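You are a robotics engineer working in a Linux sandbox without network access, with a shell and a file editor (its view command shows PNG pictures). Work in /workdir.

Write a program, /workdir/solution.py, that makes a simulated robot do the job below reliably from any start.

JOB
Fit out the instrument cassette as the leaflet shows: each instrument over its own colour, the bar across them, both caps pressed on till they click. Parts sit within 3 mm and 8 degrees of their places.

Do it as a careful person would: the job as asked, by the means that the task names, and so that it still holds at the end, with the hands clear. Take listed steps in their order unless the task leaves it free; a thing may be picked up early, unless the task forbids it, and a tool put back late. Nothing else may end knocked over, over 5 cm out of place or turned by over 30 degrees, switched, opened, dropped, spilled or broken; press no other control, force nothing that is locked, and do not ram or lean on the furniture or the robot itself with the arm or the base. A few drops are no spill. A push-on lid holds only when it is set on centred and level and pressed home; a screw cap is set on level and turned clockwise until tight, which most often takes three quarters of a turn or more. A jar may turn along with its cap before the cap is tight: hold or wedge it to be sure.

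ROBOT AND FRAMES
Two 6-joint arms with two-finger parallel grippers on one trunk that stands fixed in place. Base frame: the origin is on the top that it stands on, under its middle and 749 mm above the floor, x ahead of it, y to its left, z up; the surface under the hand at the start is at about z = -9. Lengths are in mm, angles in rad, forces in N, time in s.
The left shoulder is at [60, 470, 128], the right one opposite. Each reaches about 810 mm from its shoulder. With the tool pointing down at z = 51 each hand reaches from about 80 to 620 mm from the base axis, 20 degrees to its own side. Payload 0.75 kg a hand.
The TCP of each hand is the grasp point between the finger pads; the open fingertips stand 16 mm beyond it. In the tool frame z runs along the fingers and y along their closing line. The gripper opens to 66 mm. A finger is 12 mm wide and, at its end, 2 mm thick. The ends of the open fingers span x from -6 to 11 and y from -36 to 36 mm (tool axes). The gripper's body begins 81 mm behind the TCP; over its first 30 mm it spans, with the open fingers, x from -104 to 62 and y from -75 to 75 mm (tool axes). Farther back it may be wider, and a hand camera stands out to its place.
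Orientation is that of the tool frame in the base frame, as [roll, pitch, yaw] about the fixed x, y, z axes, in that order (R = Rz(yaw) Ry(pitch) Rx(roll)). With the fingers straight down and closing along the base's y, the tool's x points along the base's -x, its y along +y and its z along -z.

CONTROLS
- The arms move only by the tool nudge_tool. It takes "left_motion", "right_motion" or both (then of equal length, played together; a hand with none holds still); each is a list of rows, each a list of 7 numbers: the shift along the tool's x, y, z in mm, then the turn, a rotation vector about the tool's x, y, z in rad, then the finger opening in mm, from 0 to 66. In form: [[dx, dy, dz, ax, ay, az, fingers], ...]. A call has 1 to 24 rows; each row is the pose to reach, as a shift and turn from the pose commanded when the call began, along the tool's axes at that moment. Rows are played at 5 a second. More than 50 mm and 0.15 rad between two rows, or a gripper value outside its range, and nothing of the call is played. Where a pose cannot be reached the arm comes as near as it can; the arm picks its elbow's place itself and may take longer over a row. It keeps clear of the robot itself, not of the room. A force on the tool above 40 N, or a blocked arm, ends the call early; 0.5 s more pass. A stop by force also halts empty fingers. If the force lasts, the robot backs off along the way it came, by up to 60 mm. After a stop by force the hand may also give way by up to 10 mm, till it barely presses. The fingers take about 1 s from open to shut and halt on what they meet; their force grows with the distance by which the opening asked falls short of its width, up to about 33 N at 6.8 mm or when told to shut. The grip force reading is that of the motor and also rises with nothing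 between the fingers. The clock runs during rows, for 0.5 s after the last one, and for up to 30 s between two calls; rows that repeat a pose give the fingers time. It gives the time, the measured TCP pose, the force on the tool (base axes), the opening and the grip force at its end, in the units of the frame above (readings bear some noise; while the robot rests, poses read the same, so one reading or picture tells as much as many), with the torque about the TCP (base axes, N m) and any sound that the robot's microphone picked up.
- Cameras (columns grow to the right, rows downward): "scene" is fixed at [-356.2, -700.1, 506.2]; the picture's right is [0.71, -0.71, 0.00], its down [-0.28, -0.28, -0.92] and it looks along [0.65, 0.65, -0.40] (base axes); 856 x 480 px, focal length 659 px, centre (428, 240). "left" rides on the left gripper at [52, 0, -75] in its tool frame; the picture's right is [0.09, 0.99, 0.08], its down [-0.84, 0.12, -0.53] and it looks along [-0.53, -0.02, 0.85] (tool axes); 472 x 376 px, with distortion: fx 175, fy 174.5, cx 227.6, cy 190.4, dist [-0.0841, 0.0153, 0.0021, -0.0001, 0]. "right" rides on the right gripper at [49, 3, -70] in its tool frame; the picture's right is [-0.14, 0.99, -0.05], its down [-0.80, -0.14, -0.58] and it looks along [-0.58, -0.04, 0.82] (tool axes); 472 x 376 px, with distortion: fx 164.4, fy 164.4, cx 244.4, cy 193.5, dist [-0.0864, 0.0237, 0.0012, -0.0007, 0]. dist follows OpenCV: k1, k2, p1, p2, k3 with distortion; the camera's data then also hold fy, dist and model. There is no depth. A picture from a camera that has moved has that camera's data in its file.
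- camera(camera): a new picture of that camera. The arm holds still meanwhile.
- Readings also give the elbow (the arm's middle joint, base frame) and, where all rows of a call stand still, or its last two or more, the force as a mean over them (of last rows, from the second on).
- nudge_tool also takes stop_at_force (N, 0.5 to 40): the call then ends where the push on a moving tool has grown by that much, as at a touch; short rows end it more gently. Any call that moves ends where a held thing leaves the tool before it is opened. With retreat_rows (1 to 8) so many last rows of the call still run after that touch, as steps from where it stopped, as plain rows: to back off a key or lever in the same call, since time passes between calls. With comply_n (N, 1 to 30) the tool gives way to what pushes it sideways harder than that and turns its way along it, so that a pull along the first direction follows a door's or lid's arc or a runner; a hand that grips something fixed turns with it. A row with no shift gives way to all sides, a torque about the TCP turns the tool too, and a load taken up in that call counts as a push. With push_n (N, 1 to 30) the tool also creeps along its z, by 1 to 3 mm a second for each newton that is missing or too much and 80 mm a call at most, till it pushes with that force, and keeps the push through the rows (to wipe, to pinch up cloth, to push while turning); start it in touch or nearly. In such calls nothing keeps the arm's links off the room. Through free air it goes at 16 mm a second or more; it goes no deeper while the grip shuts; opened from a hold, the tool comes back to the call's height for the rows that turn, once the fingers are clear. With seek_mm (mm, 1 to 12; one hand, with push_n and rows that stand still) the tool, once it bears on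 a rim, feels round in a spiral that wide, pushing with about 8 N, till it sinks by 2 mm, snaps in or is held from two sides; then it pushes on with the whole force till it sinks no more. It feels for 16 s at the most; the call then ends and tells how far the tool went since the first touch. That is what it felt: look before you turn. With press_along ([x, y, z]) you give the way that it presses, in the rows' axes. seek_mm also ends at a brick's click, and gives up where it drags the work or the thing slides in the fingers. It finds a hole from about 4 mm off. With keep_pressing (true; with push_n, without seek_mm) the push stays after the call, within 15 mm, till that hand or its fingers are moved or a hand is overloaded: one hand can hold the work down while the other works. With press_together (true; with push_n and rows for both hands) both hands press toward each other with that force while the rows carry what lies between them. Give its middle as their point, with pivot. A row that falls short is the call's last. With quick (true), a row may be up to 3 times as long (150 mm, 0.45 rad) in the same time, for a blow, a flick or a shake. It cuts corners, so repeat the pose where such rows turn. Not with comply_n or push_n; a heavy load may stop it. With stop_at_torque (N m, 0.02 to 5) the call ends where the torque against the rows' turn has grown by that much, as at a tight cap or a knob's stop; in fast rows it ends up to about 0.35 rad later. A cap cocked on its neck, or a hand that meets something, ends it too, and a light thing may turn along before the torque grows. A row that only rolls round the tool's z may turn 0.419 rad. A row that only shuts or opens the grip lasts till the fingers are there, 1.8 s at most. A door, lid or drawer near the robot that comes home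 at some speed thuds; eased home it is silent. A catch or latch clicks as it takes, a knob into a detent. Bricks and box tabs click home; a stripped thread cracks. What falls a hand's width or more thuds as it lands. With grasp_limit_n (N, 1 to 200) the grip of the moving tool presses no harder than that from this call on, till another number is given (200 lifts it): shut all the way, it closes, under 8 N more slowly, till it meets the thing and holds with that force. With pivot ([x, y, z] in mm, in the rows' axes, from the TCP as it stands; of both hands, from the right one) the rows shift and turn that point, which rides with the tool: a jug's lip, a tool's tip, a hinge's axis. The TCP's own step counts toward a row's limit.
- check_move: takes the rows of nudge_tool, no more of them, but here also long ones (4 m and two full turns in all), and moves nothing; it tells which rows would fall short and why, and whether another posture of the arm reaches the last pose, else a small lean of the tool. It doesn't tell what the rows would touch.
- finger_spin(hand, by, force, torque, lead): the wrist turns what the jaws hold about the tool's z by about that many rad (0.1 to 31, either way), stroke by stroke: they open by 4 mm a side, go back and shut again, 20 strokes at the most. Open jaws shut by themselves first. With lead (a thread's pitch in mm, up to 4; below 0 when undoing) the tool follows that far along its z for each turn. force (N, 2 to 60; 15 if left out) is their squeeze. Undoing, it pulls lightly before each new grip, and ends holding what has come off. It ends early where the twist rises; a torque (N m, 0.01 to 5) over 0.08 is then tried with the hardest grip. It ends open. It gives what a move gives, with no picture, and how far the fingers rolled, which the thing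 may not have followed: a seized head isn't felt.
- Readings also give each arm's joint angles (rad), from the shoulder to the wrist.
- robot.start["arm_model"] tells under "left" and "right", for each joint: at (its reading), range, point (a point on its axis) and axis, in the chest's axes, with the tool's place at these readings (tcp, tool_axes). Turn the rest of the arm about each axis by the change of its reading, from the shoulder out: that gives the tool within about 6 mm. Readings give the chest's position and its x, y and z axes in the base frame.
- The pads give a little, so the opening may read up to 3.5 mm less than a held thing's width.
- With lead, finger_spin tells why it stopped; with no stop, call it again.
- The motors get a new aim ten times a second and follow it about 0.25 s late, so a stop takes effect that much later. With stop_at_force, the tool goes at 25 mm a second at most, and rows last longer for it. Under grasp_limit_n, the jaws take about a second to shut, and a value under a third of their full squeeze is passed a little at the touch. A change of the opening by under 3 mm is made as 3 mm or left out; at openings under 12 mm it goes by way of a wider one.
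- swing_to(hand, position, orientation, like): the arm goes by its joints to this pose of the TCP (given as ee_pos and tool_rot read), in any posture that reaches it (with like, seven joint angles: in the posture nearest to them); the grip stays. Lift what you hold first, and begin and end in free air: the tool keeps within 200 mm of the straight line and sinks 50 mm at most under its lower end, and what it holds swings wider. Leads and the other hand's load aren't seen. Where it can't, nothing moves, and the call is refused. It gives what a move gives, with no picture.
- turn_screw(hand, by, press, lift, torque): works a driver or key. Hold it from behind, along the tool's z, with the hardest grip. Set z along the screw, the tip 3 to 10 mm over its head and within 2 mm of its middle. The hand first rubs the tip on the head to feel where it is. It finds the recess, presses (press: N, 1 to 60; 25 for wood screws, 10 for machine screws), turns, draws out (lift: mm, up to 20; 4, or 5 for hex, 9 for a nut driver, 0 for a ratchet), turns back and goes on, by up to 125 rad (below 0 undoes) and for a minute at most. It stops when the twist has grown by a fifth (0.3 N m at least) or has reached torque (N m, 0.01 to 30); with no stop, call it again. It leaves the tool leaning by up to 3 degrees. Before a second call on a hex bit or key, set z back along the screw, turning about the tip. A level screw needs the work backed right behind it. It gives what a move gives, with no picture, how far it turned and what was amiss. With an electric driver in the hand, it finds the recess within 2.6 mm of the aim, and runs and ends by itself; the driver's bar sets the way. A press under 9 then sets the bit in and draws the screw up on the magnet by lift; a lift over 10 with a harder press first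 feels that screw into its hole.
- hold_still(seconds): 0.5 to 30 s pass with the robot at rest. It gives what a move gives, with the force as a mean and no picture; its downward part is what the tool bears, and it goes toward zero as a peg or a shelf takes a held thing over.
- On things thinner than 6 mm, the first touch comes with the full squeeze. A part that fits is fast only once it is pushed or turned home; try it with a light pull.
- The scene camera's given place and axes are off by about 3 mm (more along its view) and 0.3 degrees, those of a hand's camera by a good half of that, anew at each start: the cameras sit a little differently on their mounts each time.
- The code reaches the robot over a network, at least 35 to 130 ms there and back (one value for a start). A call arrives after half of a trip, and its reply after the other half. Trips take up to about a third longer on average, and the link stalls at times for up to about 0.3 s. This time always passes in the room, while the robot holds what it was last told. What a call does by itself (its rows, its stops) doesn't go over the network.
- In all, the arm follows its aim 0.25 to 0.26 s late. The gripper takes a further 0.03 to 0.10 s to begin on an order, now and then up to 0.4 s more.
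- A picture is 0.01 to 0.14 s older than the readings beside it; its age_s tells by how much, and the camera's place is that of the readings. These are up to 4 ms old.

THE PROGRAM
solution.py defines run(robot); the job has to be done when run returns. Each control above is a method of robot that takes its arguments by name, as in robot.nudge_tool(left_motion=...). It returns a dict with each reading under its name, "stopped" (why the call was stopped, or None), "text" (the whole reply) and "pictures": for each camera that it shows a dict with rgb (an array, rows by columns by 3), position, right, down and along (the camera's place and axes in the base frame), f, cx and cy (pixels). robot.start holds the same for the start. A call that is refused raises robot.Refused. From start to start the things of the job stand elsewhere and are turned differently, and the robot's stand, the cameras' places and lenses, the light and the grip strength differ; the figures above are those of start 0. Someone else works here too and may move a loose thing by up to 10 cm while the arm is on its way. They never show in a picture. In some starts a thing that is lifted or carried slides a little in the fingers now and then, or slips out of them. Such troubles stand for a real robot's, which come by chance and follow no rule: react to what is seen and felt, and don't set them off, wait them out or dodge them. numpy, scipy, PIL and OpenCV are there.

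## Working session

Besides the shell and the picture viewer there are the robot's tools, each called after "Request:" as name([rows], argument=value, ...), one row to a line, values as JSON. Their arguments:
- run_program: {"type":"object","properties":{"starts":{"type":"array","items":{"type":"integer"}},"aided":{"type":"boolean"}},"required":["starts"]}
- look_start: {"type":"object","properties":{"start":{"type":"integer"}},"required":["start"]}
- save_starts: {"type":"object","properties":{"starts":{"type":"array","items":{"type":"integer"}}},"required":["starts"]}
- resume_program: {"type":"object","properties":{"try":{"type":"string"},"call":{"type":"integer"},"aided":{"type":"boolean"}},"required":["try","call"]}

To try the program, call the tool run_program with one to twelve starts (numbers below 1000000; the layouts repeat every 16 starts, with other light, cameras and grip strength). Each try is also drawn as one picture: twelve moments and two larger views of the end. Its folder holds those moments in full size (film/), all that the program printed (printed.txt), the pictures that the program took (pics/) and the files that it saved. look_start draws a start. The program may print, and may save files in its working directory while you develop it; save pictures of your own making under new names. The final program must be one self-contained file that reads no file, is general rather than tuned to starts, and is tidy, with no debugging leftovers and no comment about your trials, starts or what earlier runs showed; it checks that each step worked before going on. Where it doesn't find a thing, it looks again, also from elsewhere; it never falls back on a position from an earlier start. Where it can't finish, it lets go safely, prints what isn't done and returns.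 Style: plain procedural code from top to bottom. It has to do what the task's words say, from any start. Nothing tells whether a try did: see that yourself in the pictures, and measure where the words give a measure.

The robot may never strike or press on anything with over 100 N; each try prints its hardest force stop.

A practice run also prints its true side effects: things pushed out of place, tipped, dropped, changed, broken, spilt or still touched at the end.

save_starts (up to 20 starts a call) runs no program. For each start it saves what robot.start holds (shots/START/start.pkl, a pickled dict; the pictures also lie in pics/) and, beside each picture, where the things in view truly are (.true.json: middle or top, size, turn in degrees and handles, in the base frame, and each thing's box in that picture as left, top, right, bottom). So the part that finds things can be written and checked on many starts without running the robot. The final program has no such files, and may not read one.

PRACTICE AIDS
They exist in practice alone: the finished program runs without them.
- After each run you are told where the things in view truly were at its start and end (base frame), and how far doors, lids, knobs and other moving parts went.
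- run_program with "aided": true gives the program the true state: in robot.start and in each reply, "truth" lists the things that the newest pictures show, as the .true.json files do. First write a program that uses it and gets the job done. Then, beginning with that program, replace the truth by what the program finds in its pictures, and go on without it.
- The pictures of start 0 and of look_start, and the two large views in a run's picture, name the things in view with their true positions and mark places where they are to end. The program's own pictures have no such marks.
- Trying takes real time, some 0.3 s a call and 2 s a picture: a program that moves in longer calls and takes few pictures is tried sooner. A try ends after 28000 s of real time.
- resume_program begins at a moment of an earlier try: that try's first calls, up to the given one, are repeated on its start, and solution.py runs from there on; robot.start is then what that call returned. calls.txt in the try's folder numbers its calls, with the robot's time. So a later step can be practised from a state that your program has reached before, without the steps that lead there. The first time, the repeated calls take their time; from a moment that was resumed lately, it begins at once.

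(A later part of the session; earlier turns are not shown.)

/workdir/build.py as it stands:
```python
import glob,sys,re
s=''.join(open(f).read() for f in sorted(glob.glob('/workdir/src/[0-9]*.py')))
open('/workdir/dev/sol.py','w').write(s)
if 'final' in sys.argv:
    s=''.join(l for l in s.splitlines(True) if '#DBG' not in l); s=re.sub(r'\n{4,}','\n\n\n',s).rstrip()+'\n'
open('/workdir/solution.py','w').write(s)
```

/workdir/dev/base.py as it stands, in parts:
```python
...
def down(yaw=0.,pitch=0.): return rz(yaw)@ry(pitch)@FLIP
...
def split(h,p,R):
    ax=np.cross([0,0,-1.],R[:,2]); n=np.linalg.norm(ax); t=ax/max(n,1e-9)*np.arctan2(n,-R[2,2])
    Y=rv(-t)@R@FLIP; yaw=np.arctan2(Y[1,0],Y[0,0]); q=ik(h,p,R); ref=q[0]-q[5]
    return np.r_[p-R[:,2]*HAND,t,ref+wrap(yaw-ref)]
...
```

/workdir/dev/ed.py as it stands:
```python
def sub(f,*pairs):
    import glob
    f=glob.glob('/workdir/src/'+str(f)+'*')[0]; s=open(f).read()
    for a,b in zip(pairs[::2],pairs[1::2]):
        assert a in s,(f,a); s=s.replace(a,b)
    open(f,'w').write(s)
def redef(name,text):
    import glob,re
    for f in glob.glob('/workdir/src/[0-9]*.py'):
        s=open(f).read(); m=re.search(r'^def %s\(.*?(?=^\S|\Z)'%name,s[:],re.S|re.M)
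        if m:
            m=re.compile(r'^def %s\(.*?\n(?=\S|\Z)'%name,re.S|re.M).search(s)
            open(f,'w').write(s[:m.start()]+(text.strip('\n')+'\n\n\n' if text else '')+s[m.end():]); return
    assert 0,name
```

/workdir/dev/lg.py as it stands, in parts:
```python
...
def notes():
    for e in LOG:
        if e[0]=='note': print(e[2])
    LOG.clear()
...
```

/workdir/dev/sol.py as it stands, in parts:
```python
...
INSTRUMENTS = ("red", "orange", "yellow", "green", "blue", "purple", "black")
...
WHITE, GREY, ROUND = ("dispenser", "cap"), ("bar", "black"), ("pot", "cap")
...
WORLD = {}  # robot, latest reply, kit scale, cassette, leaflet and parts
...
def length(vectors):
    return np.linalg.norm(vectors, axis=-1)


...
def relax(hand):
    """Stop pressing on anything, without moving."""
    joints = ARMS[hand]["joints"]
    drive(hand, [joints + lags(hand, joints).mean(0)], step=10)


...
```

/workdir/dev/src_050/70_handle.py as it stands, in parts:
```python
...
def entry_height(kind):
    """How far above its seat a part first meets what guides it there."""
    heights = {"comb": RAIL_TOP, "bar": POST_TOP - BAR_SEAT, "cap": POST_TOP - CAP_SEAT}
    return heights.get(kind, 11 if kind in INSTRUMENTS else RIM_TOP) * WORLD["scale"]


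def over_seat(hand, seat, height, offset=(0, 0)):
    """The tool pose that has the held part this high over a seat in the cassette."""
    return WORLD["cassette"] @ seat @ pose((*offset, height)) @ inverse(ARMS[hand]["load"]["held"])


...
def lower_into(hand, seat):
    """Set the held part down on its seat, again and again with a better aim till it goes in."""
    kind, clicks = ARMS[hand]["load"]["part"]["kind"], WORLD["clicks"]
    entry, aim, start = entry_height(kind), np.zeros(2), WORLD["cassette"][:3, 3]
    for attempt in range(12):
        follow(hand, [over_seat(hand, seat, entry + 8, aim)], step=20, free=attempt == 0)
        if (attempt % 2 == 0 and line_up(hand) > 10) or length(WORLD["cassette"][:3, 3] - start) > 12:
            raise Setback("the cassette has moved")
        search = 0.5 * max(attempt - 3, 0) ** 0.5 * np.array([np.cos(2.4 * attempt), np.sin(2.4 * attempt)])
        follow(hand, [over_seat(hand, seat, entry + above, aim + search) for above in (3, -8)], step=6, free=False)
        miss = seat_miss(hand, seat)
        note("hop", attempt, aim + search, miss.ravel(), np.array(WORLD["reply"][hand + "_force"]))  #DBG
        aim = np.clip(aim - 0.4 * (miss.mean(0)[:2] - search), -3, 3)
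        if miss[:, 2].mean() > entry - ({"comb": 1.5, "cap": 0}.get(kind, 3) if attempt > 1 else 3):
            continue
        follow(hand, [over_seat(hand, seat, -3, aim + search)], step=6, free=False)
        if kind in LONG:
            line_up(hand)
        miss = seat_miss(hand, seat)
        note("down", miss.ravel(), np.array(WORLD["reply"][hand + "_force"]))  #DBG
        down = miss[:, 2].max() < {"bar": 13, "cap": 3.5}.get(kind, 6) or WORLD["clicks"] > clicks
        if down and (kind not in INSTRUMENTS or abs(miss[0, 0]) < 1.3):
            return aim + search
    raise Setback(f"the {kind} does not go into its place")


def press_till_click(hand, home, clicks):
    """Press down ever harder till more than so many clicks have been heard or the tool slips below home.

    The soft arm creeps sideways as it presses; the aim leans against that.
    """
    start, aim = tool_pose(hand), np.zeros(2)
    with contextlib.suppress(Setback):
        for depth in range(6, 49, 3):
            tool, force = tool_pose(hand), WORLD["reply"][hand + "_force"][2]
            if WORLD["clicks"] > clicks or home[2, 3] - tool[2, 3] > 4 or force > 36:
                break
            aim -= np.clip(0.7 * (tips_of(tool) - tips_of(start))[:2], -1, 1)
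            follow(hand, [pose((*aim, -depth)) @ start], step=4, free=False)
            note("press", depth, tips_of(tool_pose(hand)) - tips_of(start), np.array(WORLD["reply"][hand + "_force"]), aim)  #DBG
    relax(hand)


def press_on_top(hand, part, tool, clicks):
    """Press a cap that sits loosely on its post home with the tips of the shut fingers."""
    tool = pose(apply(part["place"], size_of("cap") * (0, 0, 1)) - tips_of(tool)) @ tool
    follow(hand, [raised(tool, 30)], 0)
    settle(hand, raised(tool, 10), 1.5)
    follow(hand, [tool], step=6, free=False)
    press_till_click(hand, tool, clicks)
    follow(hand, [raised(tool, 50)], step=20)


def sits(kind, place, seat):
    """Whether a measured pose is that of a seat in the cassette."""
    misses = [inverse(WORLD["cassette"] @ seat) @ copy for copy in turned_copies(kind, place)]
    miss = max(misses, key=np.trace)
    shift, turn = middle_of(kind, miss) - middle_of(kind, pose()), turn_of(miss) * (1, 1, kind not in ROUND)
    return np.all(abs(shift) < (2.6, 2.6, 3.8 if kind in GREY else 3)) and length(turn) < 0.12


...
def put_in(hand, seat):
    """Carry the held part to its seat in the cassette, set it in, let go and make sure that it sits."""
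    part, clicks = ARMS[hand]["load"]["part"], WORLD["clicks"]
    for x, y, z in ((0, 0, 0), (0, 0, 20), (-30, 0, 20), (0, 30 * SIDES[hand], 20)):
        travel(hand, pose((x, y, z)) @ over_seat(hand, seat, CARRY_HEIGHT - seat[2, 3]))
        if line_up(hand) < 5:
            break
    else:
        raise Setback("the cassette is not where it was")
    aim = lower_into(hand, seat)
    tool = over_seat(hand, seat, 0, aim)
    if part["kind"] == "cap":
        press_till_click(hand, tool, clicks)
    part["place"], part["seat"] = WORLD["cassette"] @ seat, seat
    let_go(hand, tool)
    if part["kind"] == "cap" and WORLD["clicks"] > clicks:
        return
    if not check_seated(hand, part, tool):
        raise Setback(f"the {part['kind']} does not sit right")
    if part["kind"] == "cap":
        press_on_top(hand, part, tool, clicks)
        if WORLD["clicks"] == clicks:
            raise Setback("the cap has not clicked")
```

```bash
cd /workdir/dev && cat > meas5.py <<'E'
import numpy as np, glob, re, sys
np.set_printoptions(precision=1,suppress=True,linewidth=170)
K="red orange yellow green blue purple black".split()
R={}
for f in sorted(glob.glob('../runs/%s_start*/notes.txt'%sys.argv[1])):
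    cur=prev=None; first=False
    for l in open(f):
        w=l.split()
        if w[1]=='====' and w[2]!=cur or w[1]=='====' and not first: prev=cur; cur=w[2]; first=True; continue
        if w[1]=='cassette' and first:
            a=[np.array(x.split(),float) for x in re.findall(r'\[([-\d. e]+)\]',l)][-2:]
            first=False
            d=max(abs(a[0][0]+1j*a[0][1]+1j*a[1][2]/1000*x) for x in (-105,51))
            R.setdefault('inst' if prev in K else prev,[]).append(d)
for k,r in R.items(): print(k,len(r),np.sort(r)[::-1][:17])
E
python3 meas5.py '04[78]'
```

```text
None 17 [0.7 0.6 0.5 0.5 0.4 0.4 0.3 0.3 0.3 0.3 0.3 0.2 0.2 0.1 0.1 0.1 0. ]
comb 35 [2.3 1.  1.  0.8 0.8 0.8 0.7 0.7 0.7 0.7 0.6 0.6 0.6 0.5 0.5 0.5 0.5]
inst 119 [0.6 0.5 0.5 0.5 0.5 0.5 0.5 0.4 0.4 0.4 0.4 0.4 0.4 0.4 0.4 0.4 0.4]
dispenser 17 [2.6 2.5 2.  1.2 0.5 0.4 0.4 0.3 0.3 0.3 0.3 0.3 0.2 0.2 0.2 0.1 0.1]
bur 17 [1.  0.9 0.6 0.5 0.4 0.4 0.4 0.4 0.4 0.3 0.3 0.3 0.3 0.3 0.3 0.2 0.2]
pot 17 [1.2 1.  0.7 0.6 0.6 0.6 0.6 0.4 0.4 0.4 0.3 0.3 0.2 0.2 0.2 0.1 0.1]
bar 17 [1.  0.7 0.6 0.5 0.5 0.5 0.5 0.5 0.4 0.4 0.3 0.2 0.2 0.2 0.2 0.2 0.2]
cap 20 [3.1 2.4 2.3 1.9 1.8 1.7 1.5 1.2 0.9 0.6 0.5 0.5 0.4 0.3 0.2 0.2 0.2]
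```

```bash
cd /workdir && for f in runs/04[78]_start*/notes.txt; do echo $f; sed -n '/==== dispenser/,/==== pot/p' $f | awk '/==== bur/{b=1} !b&&/plan|hop|down|check|SETB/{print} b&&/cassette/&&!d{print; d=1}' | sed 's/(array.*int64([0-9]*)\]//' | cut -c1-130; done | head -130
```

```text
runs/047_start120/notes.txt
504 plan right 0.53 [ 0.  0. 28.] [ 0.  0. -1.] [-1.  0.  0.]
523 hop 0 [0. 0.] [ 0.14 -0.34 -0.21  0.14 -0.25 -0.31] [-2.4 -1.   6.5]
524 down [ 0.06 -0.04 -0.29  0.06  0.06 -0.35] [ -8.9 -15.6   6.4]
533 check 114 [ -0.3   -0.02   0.83  -0.9  -29.22  -9.01] 0.92
554 cassette 118  [ 0.05 -0.04 -0.02] [ 0.09 -1.25 -0.36]
runs/047_start129/notes.txt
461 plan right 0.53 [ 0.  0. 28.] [ 0.  0. -1.] [-1.  0.  0.]
483 hop 0 [0. 0.] [0.08 0.32 0.03 0.08 0.42 0.04] [1.4 2.4 4.9]
484 down [-0.01  0.44 -0.35 -0.01  0.57 -0.34] [ 4.3  7.5 14. ]
492 check 115 [ -0.39   0.12   0.97   1.97 -21.69  -0.08] 0.9
517 cassette 119  [-0.19  0.12  0.33] [-0.55  1.74 -0.44]
runs/047_start130/notes.txt
472 plan right 0.47 [ 0.  0. 28.] [ 0.  0. -1.] [-1.  0.  0.]
492 hop 0 [0. 0.] [-0.41 -0.27  5.66 -0.41 -0.2   5.7 ] [ 2.6  8.6 16.3]
496 hop 1 [0.16 0.09] [ 0.42 -0.08 -0.44  0.42 -0.12 -0.42] [1.  5.  6.4]
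497 down [ 0.19  0.11 -0.44  0.19  0.07 -0.45] [-1.5 -3.1  8.1]
507 check 114 [ -0.26   0.46   0.96  -2.77 -29.9   -8.08] 0.88
525 cassette 118  [-0.31 -0.15  0.04] [-0.73  1.65  0.02]
runs/047_start145/notes.txt
466 plan right 0.53 [ 0.  0. 28.] [ 0.  0. -1.] [-1.  0.  0.]
488 hop 0 [0. 0.] [-0.26 -0.71 -0.46 -0.26 -0.79 -0.5 ] [2.9 4.7 9.4]
489 down [-0.26 -0.71 -0.46 -0.26 -0.79 -0.5 ] [-5.2 -7.8  8.4]
497 check 114 [ -0.17  -0.51   0.87   0.68 -23.53  -1.3 ] 0.89
523 cassette 118  [ 0.19 -0.01  0.08] [-0.6   0.8   0.14]
runs/047_start161/notes.txt
479 plan right 0.53 [ 0.  0. 28.] [ 0.  0. -1.] [-1.  0.  0.]
500 hop 0 [0. 0.] [-0.18 -0.54  0.46 -0.18 -0.49  0.46] [2.4 5.  7.9]
501 down [-0.48 -0.38  0.37 -0.48 -0.33  0.33] [ 1.4  2.8 10.5]
510 check 115 [ -0.08  -0.2    1.12   2.31 -35.35   0.06] 0.88
536 cassette 119  [-0.02 -0.28  0.45] [-0.33  3.29  0.03]
runs/048_start119/notes.txt
480 plan right 0.54 [ 0.  0. 28.] [ 0.  0. -1.] [-1.  0.  0.]
497 hop 0 [0. 0.] [ 1.76 -0.34  4.62  1.76 -0.23  4.65] [ 3.1  4.6 10.6]
498 down [ 0.79 -0.19 -0.89  0.79 -0.05 -0.86] [ 4.7  9.1 10.4]
506 check 116 [ 0.1  -0.32  0.77  0.04 -8.34 11.96] 0.95
527 cassette 120  [-0.37  0.2  -0.02] [ 1.31  2.33 -1.61]
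runs/048_start121/notes.txt
488 plan right 7.02 [-5.18  0.   28.79] [ 0.32  0.   -0.95] [-0.95  0.   -0.32]
505 hop 0 [0. 0.] [ 1.36 -0.57  2.29  1.36 -0.5   2.32] [ 4.   3.4 16.4]
506 down [ 1.62 -0.61  2.13  1.62 -0.58  2.3 ] [ 4.   1.  18.2]
515 check 115 [ -0.21  -0.57   1.1   -1.9  -32.46  -5.15] 0.86
534 cassette 119  [-1.45 -1.36  0.31] [ -0.44   2.14 -13.92]
runs/048_start122/notes.txt
464 plan right 0.68 [ 0.  0. 28.] [ 0.  0. -1.] [-1.  0.  0.]
480 hop 0 [0. 0.] [ 0.16 -0.29 -0.23  0.16 -0.24 -0.28] [2.4 5.7 5.7]
481 down [ 0.12 -0.28 -0.4   0.12 -0.29 -0.45] [ 4.4  6.1 11.3]
490 check 114 [ -0.54  -0.15   1.03  -7.12 -18.75 -17.01] 0.92
517 cassette 118  [-0.11 -0.09 -0.04] [3.79 1.16 0.39]
runs/048_start123/notes.txt
475 plan right 0.59 [ 0.  0. 28.] [ 0.  0. -1.] [-1.  0.  0.]
498 hop 0 [0. 0.] [ 0.42  0.98 -0.08  0.42  0.96 -0.02] [0.8 3.  7.1]
499 down [-0.07  0.87 -0.32 -0.07  0.84 -0.36] [ 6.2  8.2 16.1]
508 check 114 [ -0.18   0.13   1.1   10.81 -22.47   0.93] 0.89
551 cassette 118  [-0.18  0.12 -0.2 ] [0.77 0.9  0.15]
runs/048_start124/notes.txt
475 plan right 1.28 [ 5.18  0.   28.79] [-0.32  0.   -0.95] [-0.95  0.    0.32]
494 hop 0 [0. 0.] [-1.53  0.51  3.85 -1.53  0.56  3.69] [ 4.9  4.6 14.1]
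495 down [-1.88  0.59  3.59 -1.88  0.65  3.37] [ 2.3  1.  15.6]
503 check 114 [-0.32 -0.64  0.97  0.74  6.66  1.95] 0.91
523 cassette 118  [-2.34  0.61 -0.13] [ 1.41 -3.42 -3.88]
runs/048_start125/notes.txt
506 plan right 0.56 [ 0.  0. 28.] [ 0.  0. -1.] [-1.  0.  0.]
511 SETBACK the dispenser has moved
546 plan right 0.56 [ 0.  0. 28.] [ 0.  0. -1.] [ 1. -0.  0.]
563 hop 0 [0. 0.] [0.16 0.51 1.51 0.16 0.52 1.5 ] [0.7 2.5 9.1]
564 down [0.07 0.64 1.3  0.07 0.53 1.27] [ 1.3  4.  16.5]
573 check 121 [ 0.04  0.59  0.87  2.6  18.37 -0.52] 0.96
600 cassette 125  [ 0.46 -0.67 -0.09] [ 1.89  0.63 -7.75]
runs/048_start126/notes.txt
526 plan right 0.54 [ 0.  0. 28.] [ 0.  0. -1.] [-1.  0.  0.]
543 hop 0 [0. 0.] [ 0.21 -0.92  0.64  0.21 -0.91  0.72] [2.1 5.9 6.2]
544 down [ 0.31 -0.81 -0.25  0.31 -0.78 -0.11] [-0.6 -0.6 11.3]
553 check 128 [ -0.6   -0.45   0.78  -0.96 -16.93   6.54] 0.96
575 cassette 132  [-0.38 -0.05 -0.2 ] [-0.92  0.44  0.25]
runs/048_start127/notes.txt
499 plan right 0.53 [ 0.  0. 28.] [ 0.  0. -1.] [-0. -1.  0.]
516 hop 0 [0. 0.] [ 0.26 -0.19  0.87  0.26 -0.32  0.88] [2.4 2.9 8.6]
517 down [0.56 0.39 0.84 0.56 0.25 0.89] [ 2.3  4.1 15.9]
526 check 115 [ 0.58 -0.02  1.02  9.11  1.36 -6.86] 0.84
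546 cassette 119  [ 0.57 -1.36  0.44] [  0.03   2.69 -10.74]
runs/048_start128/notes.txt
466 plan right 0.59 [ 0.  0. 28.] [ 0.  0. -1.] [-1.  0.  0.]
484 hop 0 [0. 0.] [-0.78  0.46  6.14 -0.78  0.48  6.04] [ 1.4  1.6 16.2]
488 hop 1 [ 0.31 -0.19] [-0.39  0.03  0.72 -0.39  0.01  0.61] [2.8 2.7 5.9]
488 down [-0.4   0.07 -0.16 -0.4   0.1  -0.32] [ 4.8  5.9 11.8]
498 check 114 [ -0.31   0.37   0.84   1.36 -34.28  -1.4 ] 0.89
523 cassette 118  [ 0.13 -0.02  0.13] [ 0.69  1.39 -0.16]
runs/048_start131/notes.txt
464 plan right 0.61 [ 0.  0. 28.] [ 0.  0. -1.] [-1.  0.  0.]
480 hop 0 [0. 0.] [-0.12 -0.16  0.35 -0.12 -0.2   0.35] [1.4 1.3 5.3]
481 down [ 0.31 -0.45 -0.13  0.31 -0.48 -0.09] [ 0.6 -0.4 10.6]
490 check 117 [ -0.19  -0.33   0.86   1.69 -23.81  -2.32] 0.91
507 cassette 121  [-0.14  0.21 -0.17] [ 0.1  -0.08  0.3 ]
runs/048_start133/notes.txt
614 plan right 0.49 [ 0.  0. 28.] [ 0.  0. -1.] [-1.  0.  0.]
617 SETBACK the dispenser has moved
687 plan right 0.49 [ 0.  0. 28.] [ 0.  0. -1.] [ 1. -0.  0.]
707 hop 0 [0. 0.] [-0.11  0.09  0.93 -0.11  0.26  1.01] [1.4 5.8 9.4]
708 down [-0.43  0.23  0.53 -0.43  0.36  0.55] [ 4.4  9.1 13.1]
717 check 141 [-0.56  0.47  0.88  2.   21.84  4.27] 0.86
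738 cassette 145  [-0.32 -0.   -0.35] [ 1.05 -0.17 -0.16]
runs/048_start177/notes.txt
483 plan right 0.53 [ 0.  0. 28.] [ 0.  0. -1.] [-1.  0.  0.]
507 hop 0 [0. 0.] [-0.5   0.04  6.43 -0.5   0.1   6.32] [-0.3 -1.2 12.5]
511 hop 1 [ 0.2  -0.03] [-0.65  0.27  5.79 -0.65  0.4   5.67] [ 2.3  7.3 19.2]
516 hop 2 [ 0.46 -0.16] [-0.06  0.1   1.27 -0.06  0.13  1.32] [0.6 4.1 6.1]
517 down [-0.03  0.06 -0.66 -0.03  0.11 -0.63] [ 1.8  5.9 12.4]
526 check 116 [ -0.09   0.44   0.95   0.31 -21.89 -10.88] 0.87
553 cassette 120  [-0.36  0.08  0.05] [-1.18 -0.22  0.75]
```

```bash
cd /workdir && python3 - <<'E'
import sys; sys.path.insert(0,'/workdir/dev')
from ed import *
sub('70','''    """Set the held part down on its seat, again and again with a better aim till it goes in."""
''','''    """Set the held part down on its seat, again and again with a better aim till it goes in.

    Nothing holds the instruments lengthwise, so neither they nor the bar on them are pressed down.
    """
''',
'''    entry, aim, start = entry_height(kind), np.zeros(2), WORLD["cassette"][:3, 3]
''','''    entry, aim, start = entry_height(kind), np.zeros(2), WORLD["cassette"][:3, 3]
    lowest = 3 if kind == "bar" else 0.5 if kind in INSTRUMENTS else -3
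''',
'over_seat(hand, seat, -3, aim + search)','over_seat(hand, seat, lowest, aim + search)',
'abs(miss[0, 0]) < 1.3','abs(miss[0, 0]) < 0.7 + 0.1 * attempt',
'''    relax(hand)


def press_on_top''','''

def press_on_top''',
'''    part["place"], part["seat"] = WORLD["cassette"] @ seat, seat
    let_go''','''    relax(hand)
    part["place"], part["seat"] = WORLD["cassette"] @ seat, seat
    let_go''',
'''    return np.all(abs(shift) < (2.6, 2.6, 3.8 if kind in GREY else 3)) and length(turn) < 0.12''',
'''    limits = 2.1 if kind in INSTRUMENTS else 2.6, 2.6, 3.8 if kind in GREY else 3
    return np.all(abs(shift) < limits) and length(turn) < 0.12''')
E
sed -n '/^def press_till_click/,/^def sits/p;/^def put_in/,$p' src/70_handle.py; grep -n "relax" src/*.py
```

```text
def press_till_click(hand, home, clicks):
    """Press down ever harder till more than so many clicks have been heard or the tool slips below home.

    The soft arm creeps sideways as it presses; the aim leans against that.
    """
    start, aim = tool_pose(hand), np.zeros(2)
    with contextlib.suppress(Setback):
        for depth in range(6, 49, 3):
            tool, force = tool_pose(hand), WORLD["reply"][hand + "_force"][2]
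            if WORLD["clicks"] > clicks or home[2, 3] - tool[2, 3] > 4 or force > 36:
                break
            aim -= np.clip(0.7 * (tips_of(tool) - tips_of(start))[:2], -1, 1)
            follow(hand, [pose((*aim, -depth)) @ start], step=4, free=False)
            note("press", depth, tips_of(tool_pose(hand)) - tips_of(start), np.array(WORLD["reply"][hand + "_force"]), aim)  #DBG


def press_on_top(hand, part, tool, clicks):
    """Press a cap that sits loosely on its post home with the tips of the shut fingers."""
    tool = pose(apply(part["place"], size_of("cap") * (0, 0, 1)) - tips_of(tool)) @ tool
    follow(hand, [raised(tool, 30)], 0)
    settle(hand, raised(tool, 10), 1.5)
    follow(hand, [tool], step=6, free=False)
    press_till_click(hand, tool, clicks)
    follow(hand, [raised(tool, 50)], step=20)


def sits(kind, place, seat):
def put_in(hand, seat):
    """Carry the held part to its seat in the cassette, set it in, let go and make sure that it sits."""
    part, clicks = ARMS[hand]["load"]["part"], WORLD["clicks"]
    for x, y, z in ((0, 0, 0), (0, 0, 20), (-30, 0, 20), (0, 30 * SIDES[hand], 20)):
        travel(hand, pose((x, y, z)) @ over_seat(hand, seat, CARRY_HEIGHT - seat[2, 3]))
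        if line_up(hand) < 5:
            break
    else:
        raise Setback("the cassette is not where it was")
    aim = lower_into(hand, seat)
    tool = over_seat(hand, seat, 0, aim)
    if part["kind"] == "cap":
        press_till_click(hand, tool, clicks)
    relax(hand)
    part["place"], part["seat"] = WORLD["cassette"] @ seat, seat
    let_go(hand, tool)
    if part["kind"] == "cap" and WORLD["clicks"] > clicks:
        return
    if not check_seated(hand, part, tool):
        raise Setback(f"the {part['kind']} does not sit right")
    if part["kind"] == "cap":
        press_on_top(hand, part, tool, clicks)
        if WORLD["clicks"] == clicks:
            raise Setback("the cap has not clicked")


src/20_motion.py:119:def relax(hand):
src/70_handle.py:239:    relax(hand)
```

```bash
cd /workdir && python3 - <<'E'
import sys; sys.path.insert(0,'/workdir/dev')
from ed import *
sub('70','''        if down and (kind not in INSTRUMENTS or abs(miss[0, 0]) < 0.7 + 0.1 * attempt):
''','''        centred = np.all(abs(miss.mean(0)) / (1 + 0.15 * attempt) < (0.7, 2, 3))
        if down and (centred or kind not in INSTRUMENTS):
''')
E
python3 build.py; ls src
```

```text
00_head.py
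10_geometry.py
20_motion.py
30_camera.py
40_cassette.py
50_obstacles.py
55_outline.py
60_parts.py
65_plan.py
68_look.py
70_handle.py
90_run.py
```

Request:
run_program(starts=[153,157,156,146,147,159])

```text
start 153: the program ran to its end; ended at 799 s after 580 calls; force stops 0; side effects: none; picture: runs/053_start153/film.png
truly, at the start (base frame, mm): instrument comb middle [176.0, 8.0, 8.0], turned -113.0 degrees; instrument comb middle [255.0, -180.0, 8.0], turned -47.0 degrees; red mirror middle [349.0, 271.0, 17.0], turned 99.0 degrees; orange probe middle [317.0, 465.0, 17.0], turned -81.0 degrees; yellow explorer middle [353.0, 234.0, 17.0], turned 99.0 degrees; green scaler middle [329.0, 388.0, 17.0], turned -81.0 degrees; blue plugger middle [335.0, 350.0, 17.0], turned -81.0 degrees; purple burnisher middle [323.0, 427.0, 17.0], turned -81.0 degrees; black excavator middle [343.0, 310.0, 17.0], turned 99.0 degrees; dappen pot middle [230.0, -368.0, 14.0], turned 156.0 degrees; bur holder middle [393.0, -392.0, 18.0], turned -117.0 degrees; pellet dispenser middle [509.0, -291.0, 14.0], turned 42.0 degrees; hold-down bar middle [296.0, -290.0, 4.0], turned -10.0 degrees; bar cap middle [493.0, -30.0, 6.0], turned 19.0 degrees; bar cap middle [523.0, 362.0, 6.0], turned 49.0 degrees; instrument rest middle [335.0, 350.0, 10.0], turned -81.0 degrees
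truly, at the end (base frame, mm): instrument comb middle [420.0, 34.0, 12.0], turned 84.0 degrees; instrument comb middle [357.0, 41.0, 12.0], turned -96.0 degrees; red mirror middle [397.0, 113.0, 17.0], turned -97.0 degrees; orange probe middle [394.0, 88.0, 17.0], turned -97.0 degrees; yellow explorer middle [391.0, 63.0, 17.0], turned -97.0 degrees; green scaler middle [388.0, 37.0, 17.0], turned -97.0 degrees; blue plugger middle [386.0, 12.0, 17.0], turned -97.0 degrees; purple burnisher middle [383.0, -13.0, 17.0], turned -97.0 degrees; black excavator middle [380.0, -38.0, 17.0], turned -97.0 degrees; dappen pot middle [428.0, -105.0, 18.0], turned -17.0 degrees; bur holder middle [373.0, -98.0, 22.0], turned 84.0 degrees; pellet dispenser middle [319.0, -92.0, 18.0], turned -98.0 degrees; hold-down bar middle [388.0, 38.0, 29.0], turned -96.0 degrees; bar cap middle [377.0, -62.0, 43.0], turned 129.0 degrees; bar cap middle [400.0, 139.0, 43.0], turned -96.0 degrees; instrument rest middle [335.0, 351.0, 10.0], turned -81.0 degrees
The cassette is fitted out.

start 157: the program ran to its end; ended at 775 s after 566 calls; force stops 0; side effects: none; picture: runs/053_start157/film.png
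truly, at the start (base frame, mm): instrument comb middle [349.0, -184.0, 4.0], turned -15.0 degrees; instrument comb middle [353.0, -432.0, 4.0], turned -18.0 degrees; red mirror middle [341.0, 346.0, 13.0], turned -125.0 degrees; orange probe middle [431.0, 478.0, 13.0], turned -124.0 degrees; yellow explorer middle [296.0, 280.0, 13.0], turned -124.0 degrees; green scaler middle [386.0, 412.0, 13.0], turned -124.0 degrees; blue plugger middle [318.0, 313.0, 13.0], turned -124.0 degrees; purple burnisher middle [409.0, 445.0, 13.0], turned -124.0 degrees; black excavator middle [363.0, 379.0, 13.0], turned -124.0 degrees; dappen pot middle [108.0, -341.0, 11.0], turned -108.0 degrees; bur holder middle [567.0, -333.0, 14.0], turned -18.0 degrees; pellet dispenser middle [222.0, -69.0, 11.0], turned 11.0 degrees; hold-down bar middle [399.0, -287.0, 0.0], turned -33.0 degrees; bar cap middle [230.0, 91.0, 2.0], turned 115.0 degrees; bar cap middle [552.0, 241.0, 2.0], turned 65.0 degrees; instrument cassette middle [403.0, 17.0, 17.0], turned -99.0 degrees
truly, at the end (base frame, mm): instrument comb middle [377.0, 48.0, 8.0], turned -99.0 degrees; instrument comb middle [440.0, 38.0, 8.0], turned -98.0 degrees; red mirror middle [419.0, 119.0, 13.0], turned -99.0 degrees; orange probe middle [416.0, 93.0, 13.0], turned -98.0 degrees; yellow explorer middle [411.0, 69.0, 13.0], turned -99.0 degrees; green scaler middle [408.0, 43.0, 13.0], turned -99.0 degrees; blue plugger middle [405.0, 18.0, 13.0], turned -99.0 degrees; purple burnisher middle [401.0, -8.0, 13.0], turned -99.0 degrees; black excavator middle [397.0, -33.0, 13.0], turned -98.0 degrees; dappen pot middle [443.0, -104.0, 14.0], turned -64.0 degrees; bur holder middle [387.0, -95.0, 18.0], turned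 81.0 degrees; pellet dispenser middle [333.0, -88.0, 14.0], turned -9.0 degrees; hold-down bar middle [408.0, 42.0, 26.0], turned -98.0 degrees; bar cap middle [423.0, 144.0, 40.0], turned -144.0 degrees; bar cap middle [393.0, -59.0, 40.0], turned 37.0 degrees; instrument rest middle [363.0, 378.0, 6.0], turned -124.0 degrees
456 Trying again: the purple does not sit right
The cassette is fitted out.

start 156: the program ran to its end; ended at 808 s after 616 calls; force stops 0; side effects: none; picture: runs/053_start156/film.png
truly, at the start (base frame, mm): instrument comb middle [424.0, -69.0, 8.0], turned 81.0 degrees; instrument comb middle [205.0, -122.0, 8.0], turned 3.0 degrees; red mirror middle [282.0, 354.0, 17.0], turned -101.0 degrees; orange probe middle [311.0, 508.0, 17.0], turned -101.0 degrees; yellow explorer middle [289.0, 392.0, 17.0], turned 79.0 degrees; green scaler middle [297.0, 431.0, 17.0], turned 79.0 degrees; blue plugger middle [275.0, 315.0, 17.0], turned 79.0 degrees; purple burnisher middle [304.0, 469.0, 17.0], turned 79.0 degrees; black excavator middle [267.0, 276.0, 17.0], turned 79.0 degrees; dappen pot middle [220.0, -265.0, 14.0], turned -104.0 degrees; bur holder middle [167.0, -259.0, 18.0], turned -53.0 degrees; pellet dispenser middle [85.0, -329.0, 14.0], turned 74.0 degrees; hold-down bar middle [363.0, -239.0, 4.0], turned -26.0 degrees; bar cap middle [429.0, 246.0, 6.0], turned 146.0 degrees; bar cap middle [564.0, 390.0, 6.0], turned 130.0 degrees; instrument cassette middle [308.0, 79.0, 21.0], turned -92.0 degrees
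truly, at the end (base frame, mm): instrument comb middle [278.0, 105.0, 12.0], turned 89.0 degrees; instrument comb middle [342.0, 103.0, 12.0], turned 89.0 degrees; red mirror middle [313.0, 180.0, 17.0], turned -92.0 degrees; orange probe middle [311.0, 154.0, 17.0], turned -91.0 degrees; yellow explorer middle [311.0, 129.0, 17.0], turned -91.0 degrees; green scaler middle [310.0, 105.0, 17.0], turned -91.0 degrees; blue plugger middle [309.0, 79.0, 17.0], turned -92.0 degrees; purple burnisher middle [308.0, 54.0, 17.0], turned -91.0 degrees; black excavator middle [308.0, 28.0, 17.0], turned -91.0 degrees; dappen pot middle [360.0, -34.0, 18.0], turned 14.0 degrees; bur holder middle [306.0, -33.0, 22.0], turned -92.0 degrees; pellet dispenser middle [252.0, -31.0, 18.0], turned 88.0 degrees; hold-down bar middle [310.0, 105.0, 29.0], turned -92.0 degrees; bar cap middle [312.0, 206.0, 42.0], turned 43.0 degrees; bar cap middle [307.0, 4.0, 42.0], turned 87.0 degrees; model premolar middle [262.0, -384.0, 27.0], turned -147.0 degrees
509 Trying again: the dispenser has moved
The cassette is fitted out.

start 146: the program ran to its end; ended at 832 s after 622 calls; force stops 0; side effects: none; picture: runs/053_start146/film.png
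truly, at the start (base frame, mm): instrument comb middle [148.0, 90.0, 3.0], turned -80.0 degrees; instrument comb middle [503.0, -174.0, 3.0], turned -137.0 degrees; red mirror middle [265.0, 448.0, 11.0], turned -117.0 degrees; orange probe middle [335.0, 586.0, 11.0], turned -117.0 degrees; yellow explorer middle [230.0, 379.0, 11.0], turned 63.0 degrees; green scaler middle [300.0, 517.0, 11.0], turned -116.0 degrees; blue plugger middle [317.0, 552.0, 11.0], turned -117.0 degrees; purple burnisher middle [282.0, 483.0, 11.0], turned -117.0 degrees; black excavator middle [247.0, 414.0, 11.0], turned -117.0 degrees; dappen pot middle [251.0, -105.0, 9.0], turned -64.0 degrees; bur holder middle [341.0, -72.0, 12.0], turned 3.0 degrees; pellet dispenser middle [339.0, -149.0, 9.0], turned 19.0 degrees; hold-down bar middle [285.0, -215.0, -2.0], turned -3.0 degrees; bar cap middle [89.0, 336.0, 0.0], turned 89.0 degrees; bar cap middle [25.0, 166.0, 0.0], turned 58.0 degrees; model premolar middle [398.0, -472.0, 24.0], turned -84.0 degrees
truly, at the end (base frame, mm): instrument comb middle [337.0, 141.0, 6.0], turned 96.0 degrees; instrument comb middle [275.0, 134.0, 6.0], turned 96.0 degrees; red mirror middle [298.0, 212.0, 11.0], turned -84.0 degrees; orange probe middle [301.0, 186.0, 11.0], turned -84.0 degrees; yellow explorer middle [305.0, 162.0, 11.0], turned -84.0 degrees; green scaler middle [306.0, 137.0, 11.0], turned -83.0 degrees; blue plugger middle [308.0, 112.0, 11.0], turned -84.0 degrees; purple burnisher middle [312.0, 87.0, 11.0], turned -84.0 degrees; black excavator middle [313.0, 62.0, 11.0], turned -84.0 degrees; dappen pot middle [375.0, 9.0, 12.0], turned 173.0 degrees; bur holder middle [320.0, 3.0, 16.0], turned 96.0 degrees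; pellet dispenser middle [268.0, -2.0, 12.0], turned -173.0 degrees; hold-down bar middle [305.0, 137.0, 23.0], turned -84.0 degrees; bar cap middle [317.0, 39.0, 37.0], turned -85.0 degrees; bar cap middle [295.0, 237.0, 37.0], turned 97.0 degrees; model molar middle [340.0, -421.0, 23.0], turned -84.0 degrees
219 Trying again: the right arm stopped: stopped in row 6 (right hand): the held thing left the tool; the commanded pose is now the measured one
The cassette is fitted out.

start 147: the program ran to its end; ended at 832 s after 634 calls; force stops 0; side effects: none; picture: runs/053_start147/film.png
truly, at the start (base frame, mm): instrument comb middle [351.0, -366.0, 9.0], turned -177.0 degrees; instrument comb middle [175.0, -315.0, 9.0], turned 2.0 degrees; red mirror middle [318.0, 378.0, 17.0], turned -112.0 degrees; orange probe middle [350.0, 540.0, 18.0], turned -109.0 degrees; yellow explorer middle [270.0, 309.0, 18.0], turned 71.0 degrees; green scaler middle [309.0, 424.0, 18.0], turned -109.0 degrees; blue plugger middle [336.0, 502.0, 18.0], turned -109.0 degrees; purple burnisher middle [322.0, 464.0, 18.0], turned -109.0 degrees; black excavator middle [282.0, 347.0, 18.0], turned -109.0 degrees; dappen pot middle [176.0, -133.0, 15.0], turned 163.0 degrees; bur holder middle [165.0, -204.0, 19.0], turned 17.0 degrees; pellet dispenser middle [393.0, -183.0, 15.0], turned 41.0 degrees; hold-down bar middle [390.0, -278.0, 4.0], turned -11.0 degrees; bar cap middle [497.0, 35.0, 6.0], turned -37.0 degrees; bar cap middle [225.0, 218.0, 6.0], turned -88.0 degrees; instrument cassette middle [358.0, 60.0, 22.0], turned -92.0 degrees
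truly, at the end (base frame, mm): instrument comb middle [393.0, 85.0, 13.0], turned 88.0 degrees; instrument comb middle [327.0, 87.0, 13.0], turned -92.0 degrees; red mirror middle [362.0, 164.0, 18.0], turned -92.0 degrees; orange probe middle [362.0, 137.0, 18.0], turned -92.0 degrees; yellow explorer middle [361.0, 112.0, 18.0], turned -92.0 degrees; green scaler middle [359.0, 86.0, 18.0], turned -92.0 degrees; blue plugger middle [358.0, 60.0, 18.0], turned -92.0 degrees; purple burnisher middle [358.0, 33.0, 18.0], turned -92.0 degrees; black excavator middle [358.0, 6.0, 18.0], turned -92.0 degrees; dappen pot middle [412.0, -58.0, 19.0], turned 179.0 degrees; bur holder middle [356.0, -57.0, 23.0], turned -92.0 degrees; pellet dispenser middle [298.0, -55.0, 19.0], turned 178.0 degrees; hold-down bar middle [360.0, 85.0, 30.0], turned -92.0 degrees; bar cap middle [356.0, -20.0, 45.0], turned -91.0 degrees; bar cap middle [363.0, 191.0, 45.0], turned 133.0 degrees; instrument rest middle [308.0, 423.0, 11.0], turned -109.0 degrees
507 Trying again: the dispenser has moved
721 Trying again: the cap does not sit right
The cassette is fitted out.

start 159: the program ran to its end; ended at 812 s after 602 calls; force stops 0; side effects: none; picture: runs/053_start159/film.png
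truly, at the start (base frame, mm): instrument comb middle [118.0, -96.0, 4.0], turned -3.0 degrees; instrument comb middle [325.0, -134.0, 4.0], turned 3.0 degrees; red mirror middle [270.0, 301.0, 13.0], turned -88.0 degrees; orange probe middle [265.0, 426.0, 13.0], turned -88.0 degrees; yellow explorer middle [262.0, 509.0, 13.0], turned 92.0 degrees; green scaler middle [264.0, 468.0, 13.0], turned 92.0 degrees; blue plugger middle [267.0, 386.0, 13.0], turned -88.0 degrees; purple burnisher middle [268.0, 343.0, 13.0], turned 92.0 degrees; black excavator middle [261.0, 550.0, 13.0], turned -88.0 degrees; dappen pot middle [135.0, 56.0, 11.0], turned 155.0 degrees; bur holder middle [497.0, -224.0, 15.0], turned -153.0 degrees; pellet dispenser middle [549.0, -272.0, 11.0], turned 63.0 degrees; hold-down bar middle [235.0, -211.0, 0.0], turned -6.0 degrees; bar cap middle [375.0, 414.0, 2.0], turned 57.0 degrees; bar cap middle [415.0, 503.0, 2.0], turned -98.0 degrees; model premolar middle [391.0, -487.0, 26.0], turned -84.0 degrees
truly, at the end (base frame, mm): instrument comb middle [336.0, 133.0, 8.0], turned -84.0 degrees; instrument comb middle [269.0, 126.0, 8.0], turned 96.0 degrees; red mirror middle [293.0, 209.0, 13.0], turned -84.0 degrees; orange probe middle [297.0, 182.0, 13.0], turned -84.0 degrees; yellow explorer middle [300.0, 155.0, 13.0], turned -84.0 degrees; green scaler middle [303.0, 129.0, 13.0], turned -84.0 degrees; blue plugger middle [304.0, 103.0, 13.0], turned -84.0 degrees; purple burnisher middle [307.0, 75.0, 13.0], turned -84.0 degrees; black excavator middle [310.0, 49.0, 13.0], turned -84.0 degrees; dappen pot middle [374.0, -10.0, 15.0], turned -102.0 degrees; bur holder middle [317.0, -15.0, 19.0], turned 96.0 degrees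; pellet dispenser middle [260.0, -21.0, 15.0], turned 6.0 degrees; hold-down bar middle [302.0, 129.0, 26.0], turned -84.0 degrees; bar cap middle [313.0, 23.0, 41.0], turned 97.0 degrees; bar cap middle [291.0, 236.0, 41.0], turned 76.0 degrees; model molar middle [331.0, -434.0, 25.0], turned -84.0 degrees
207 Trying again: the comb does not sit right
The cassette is fitted out.
```

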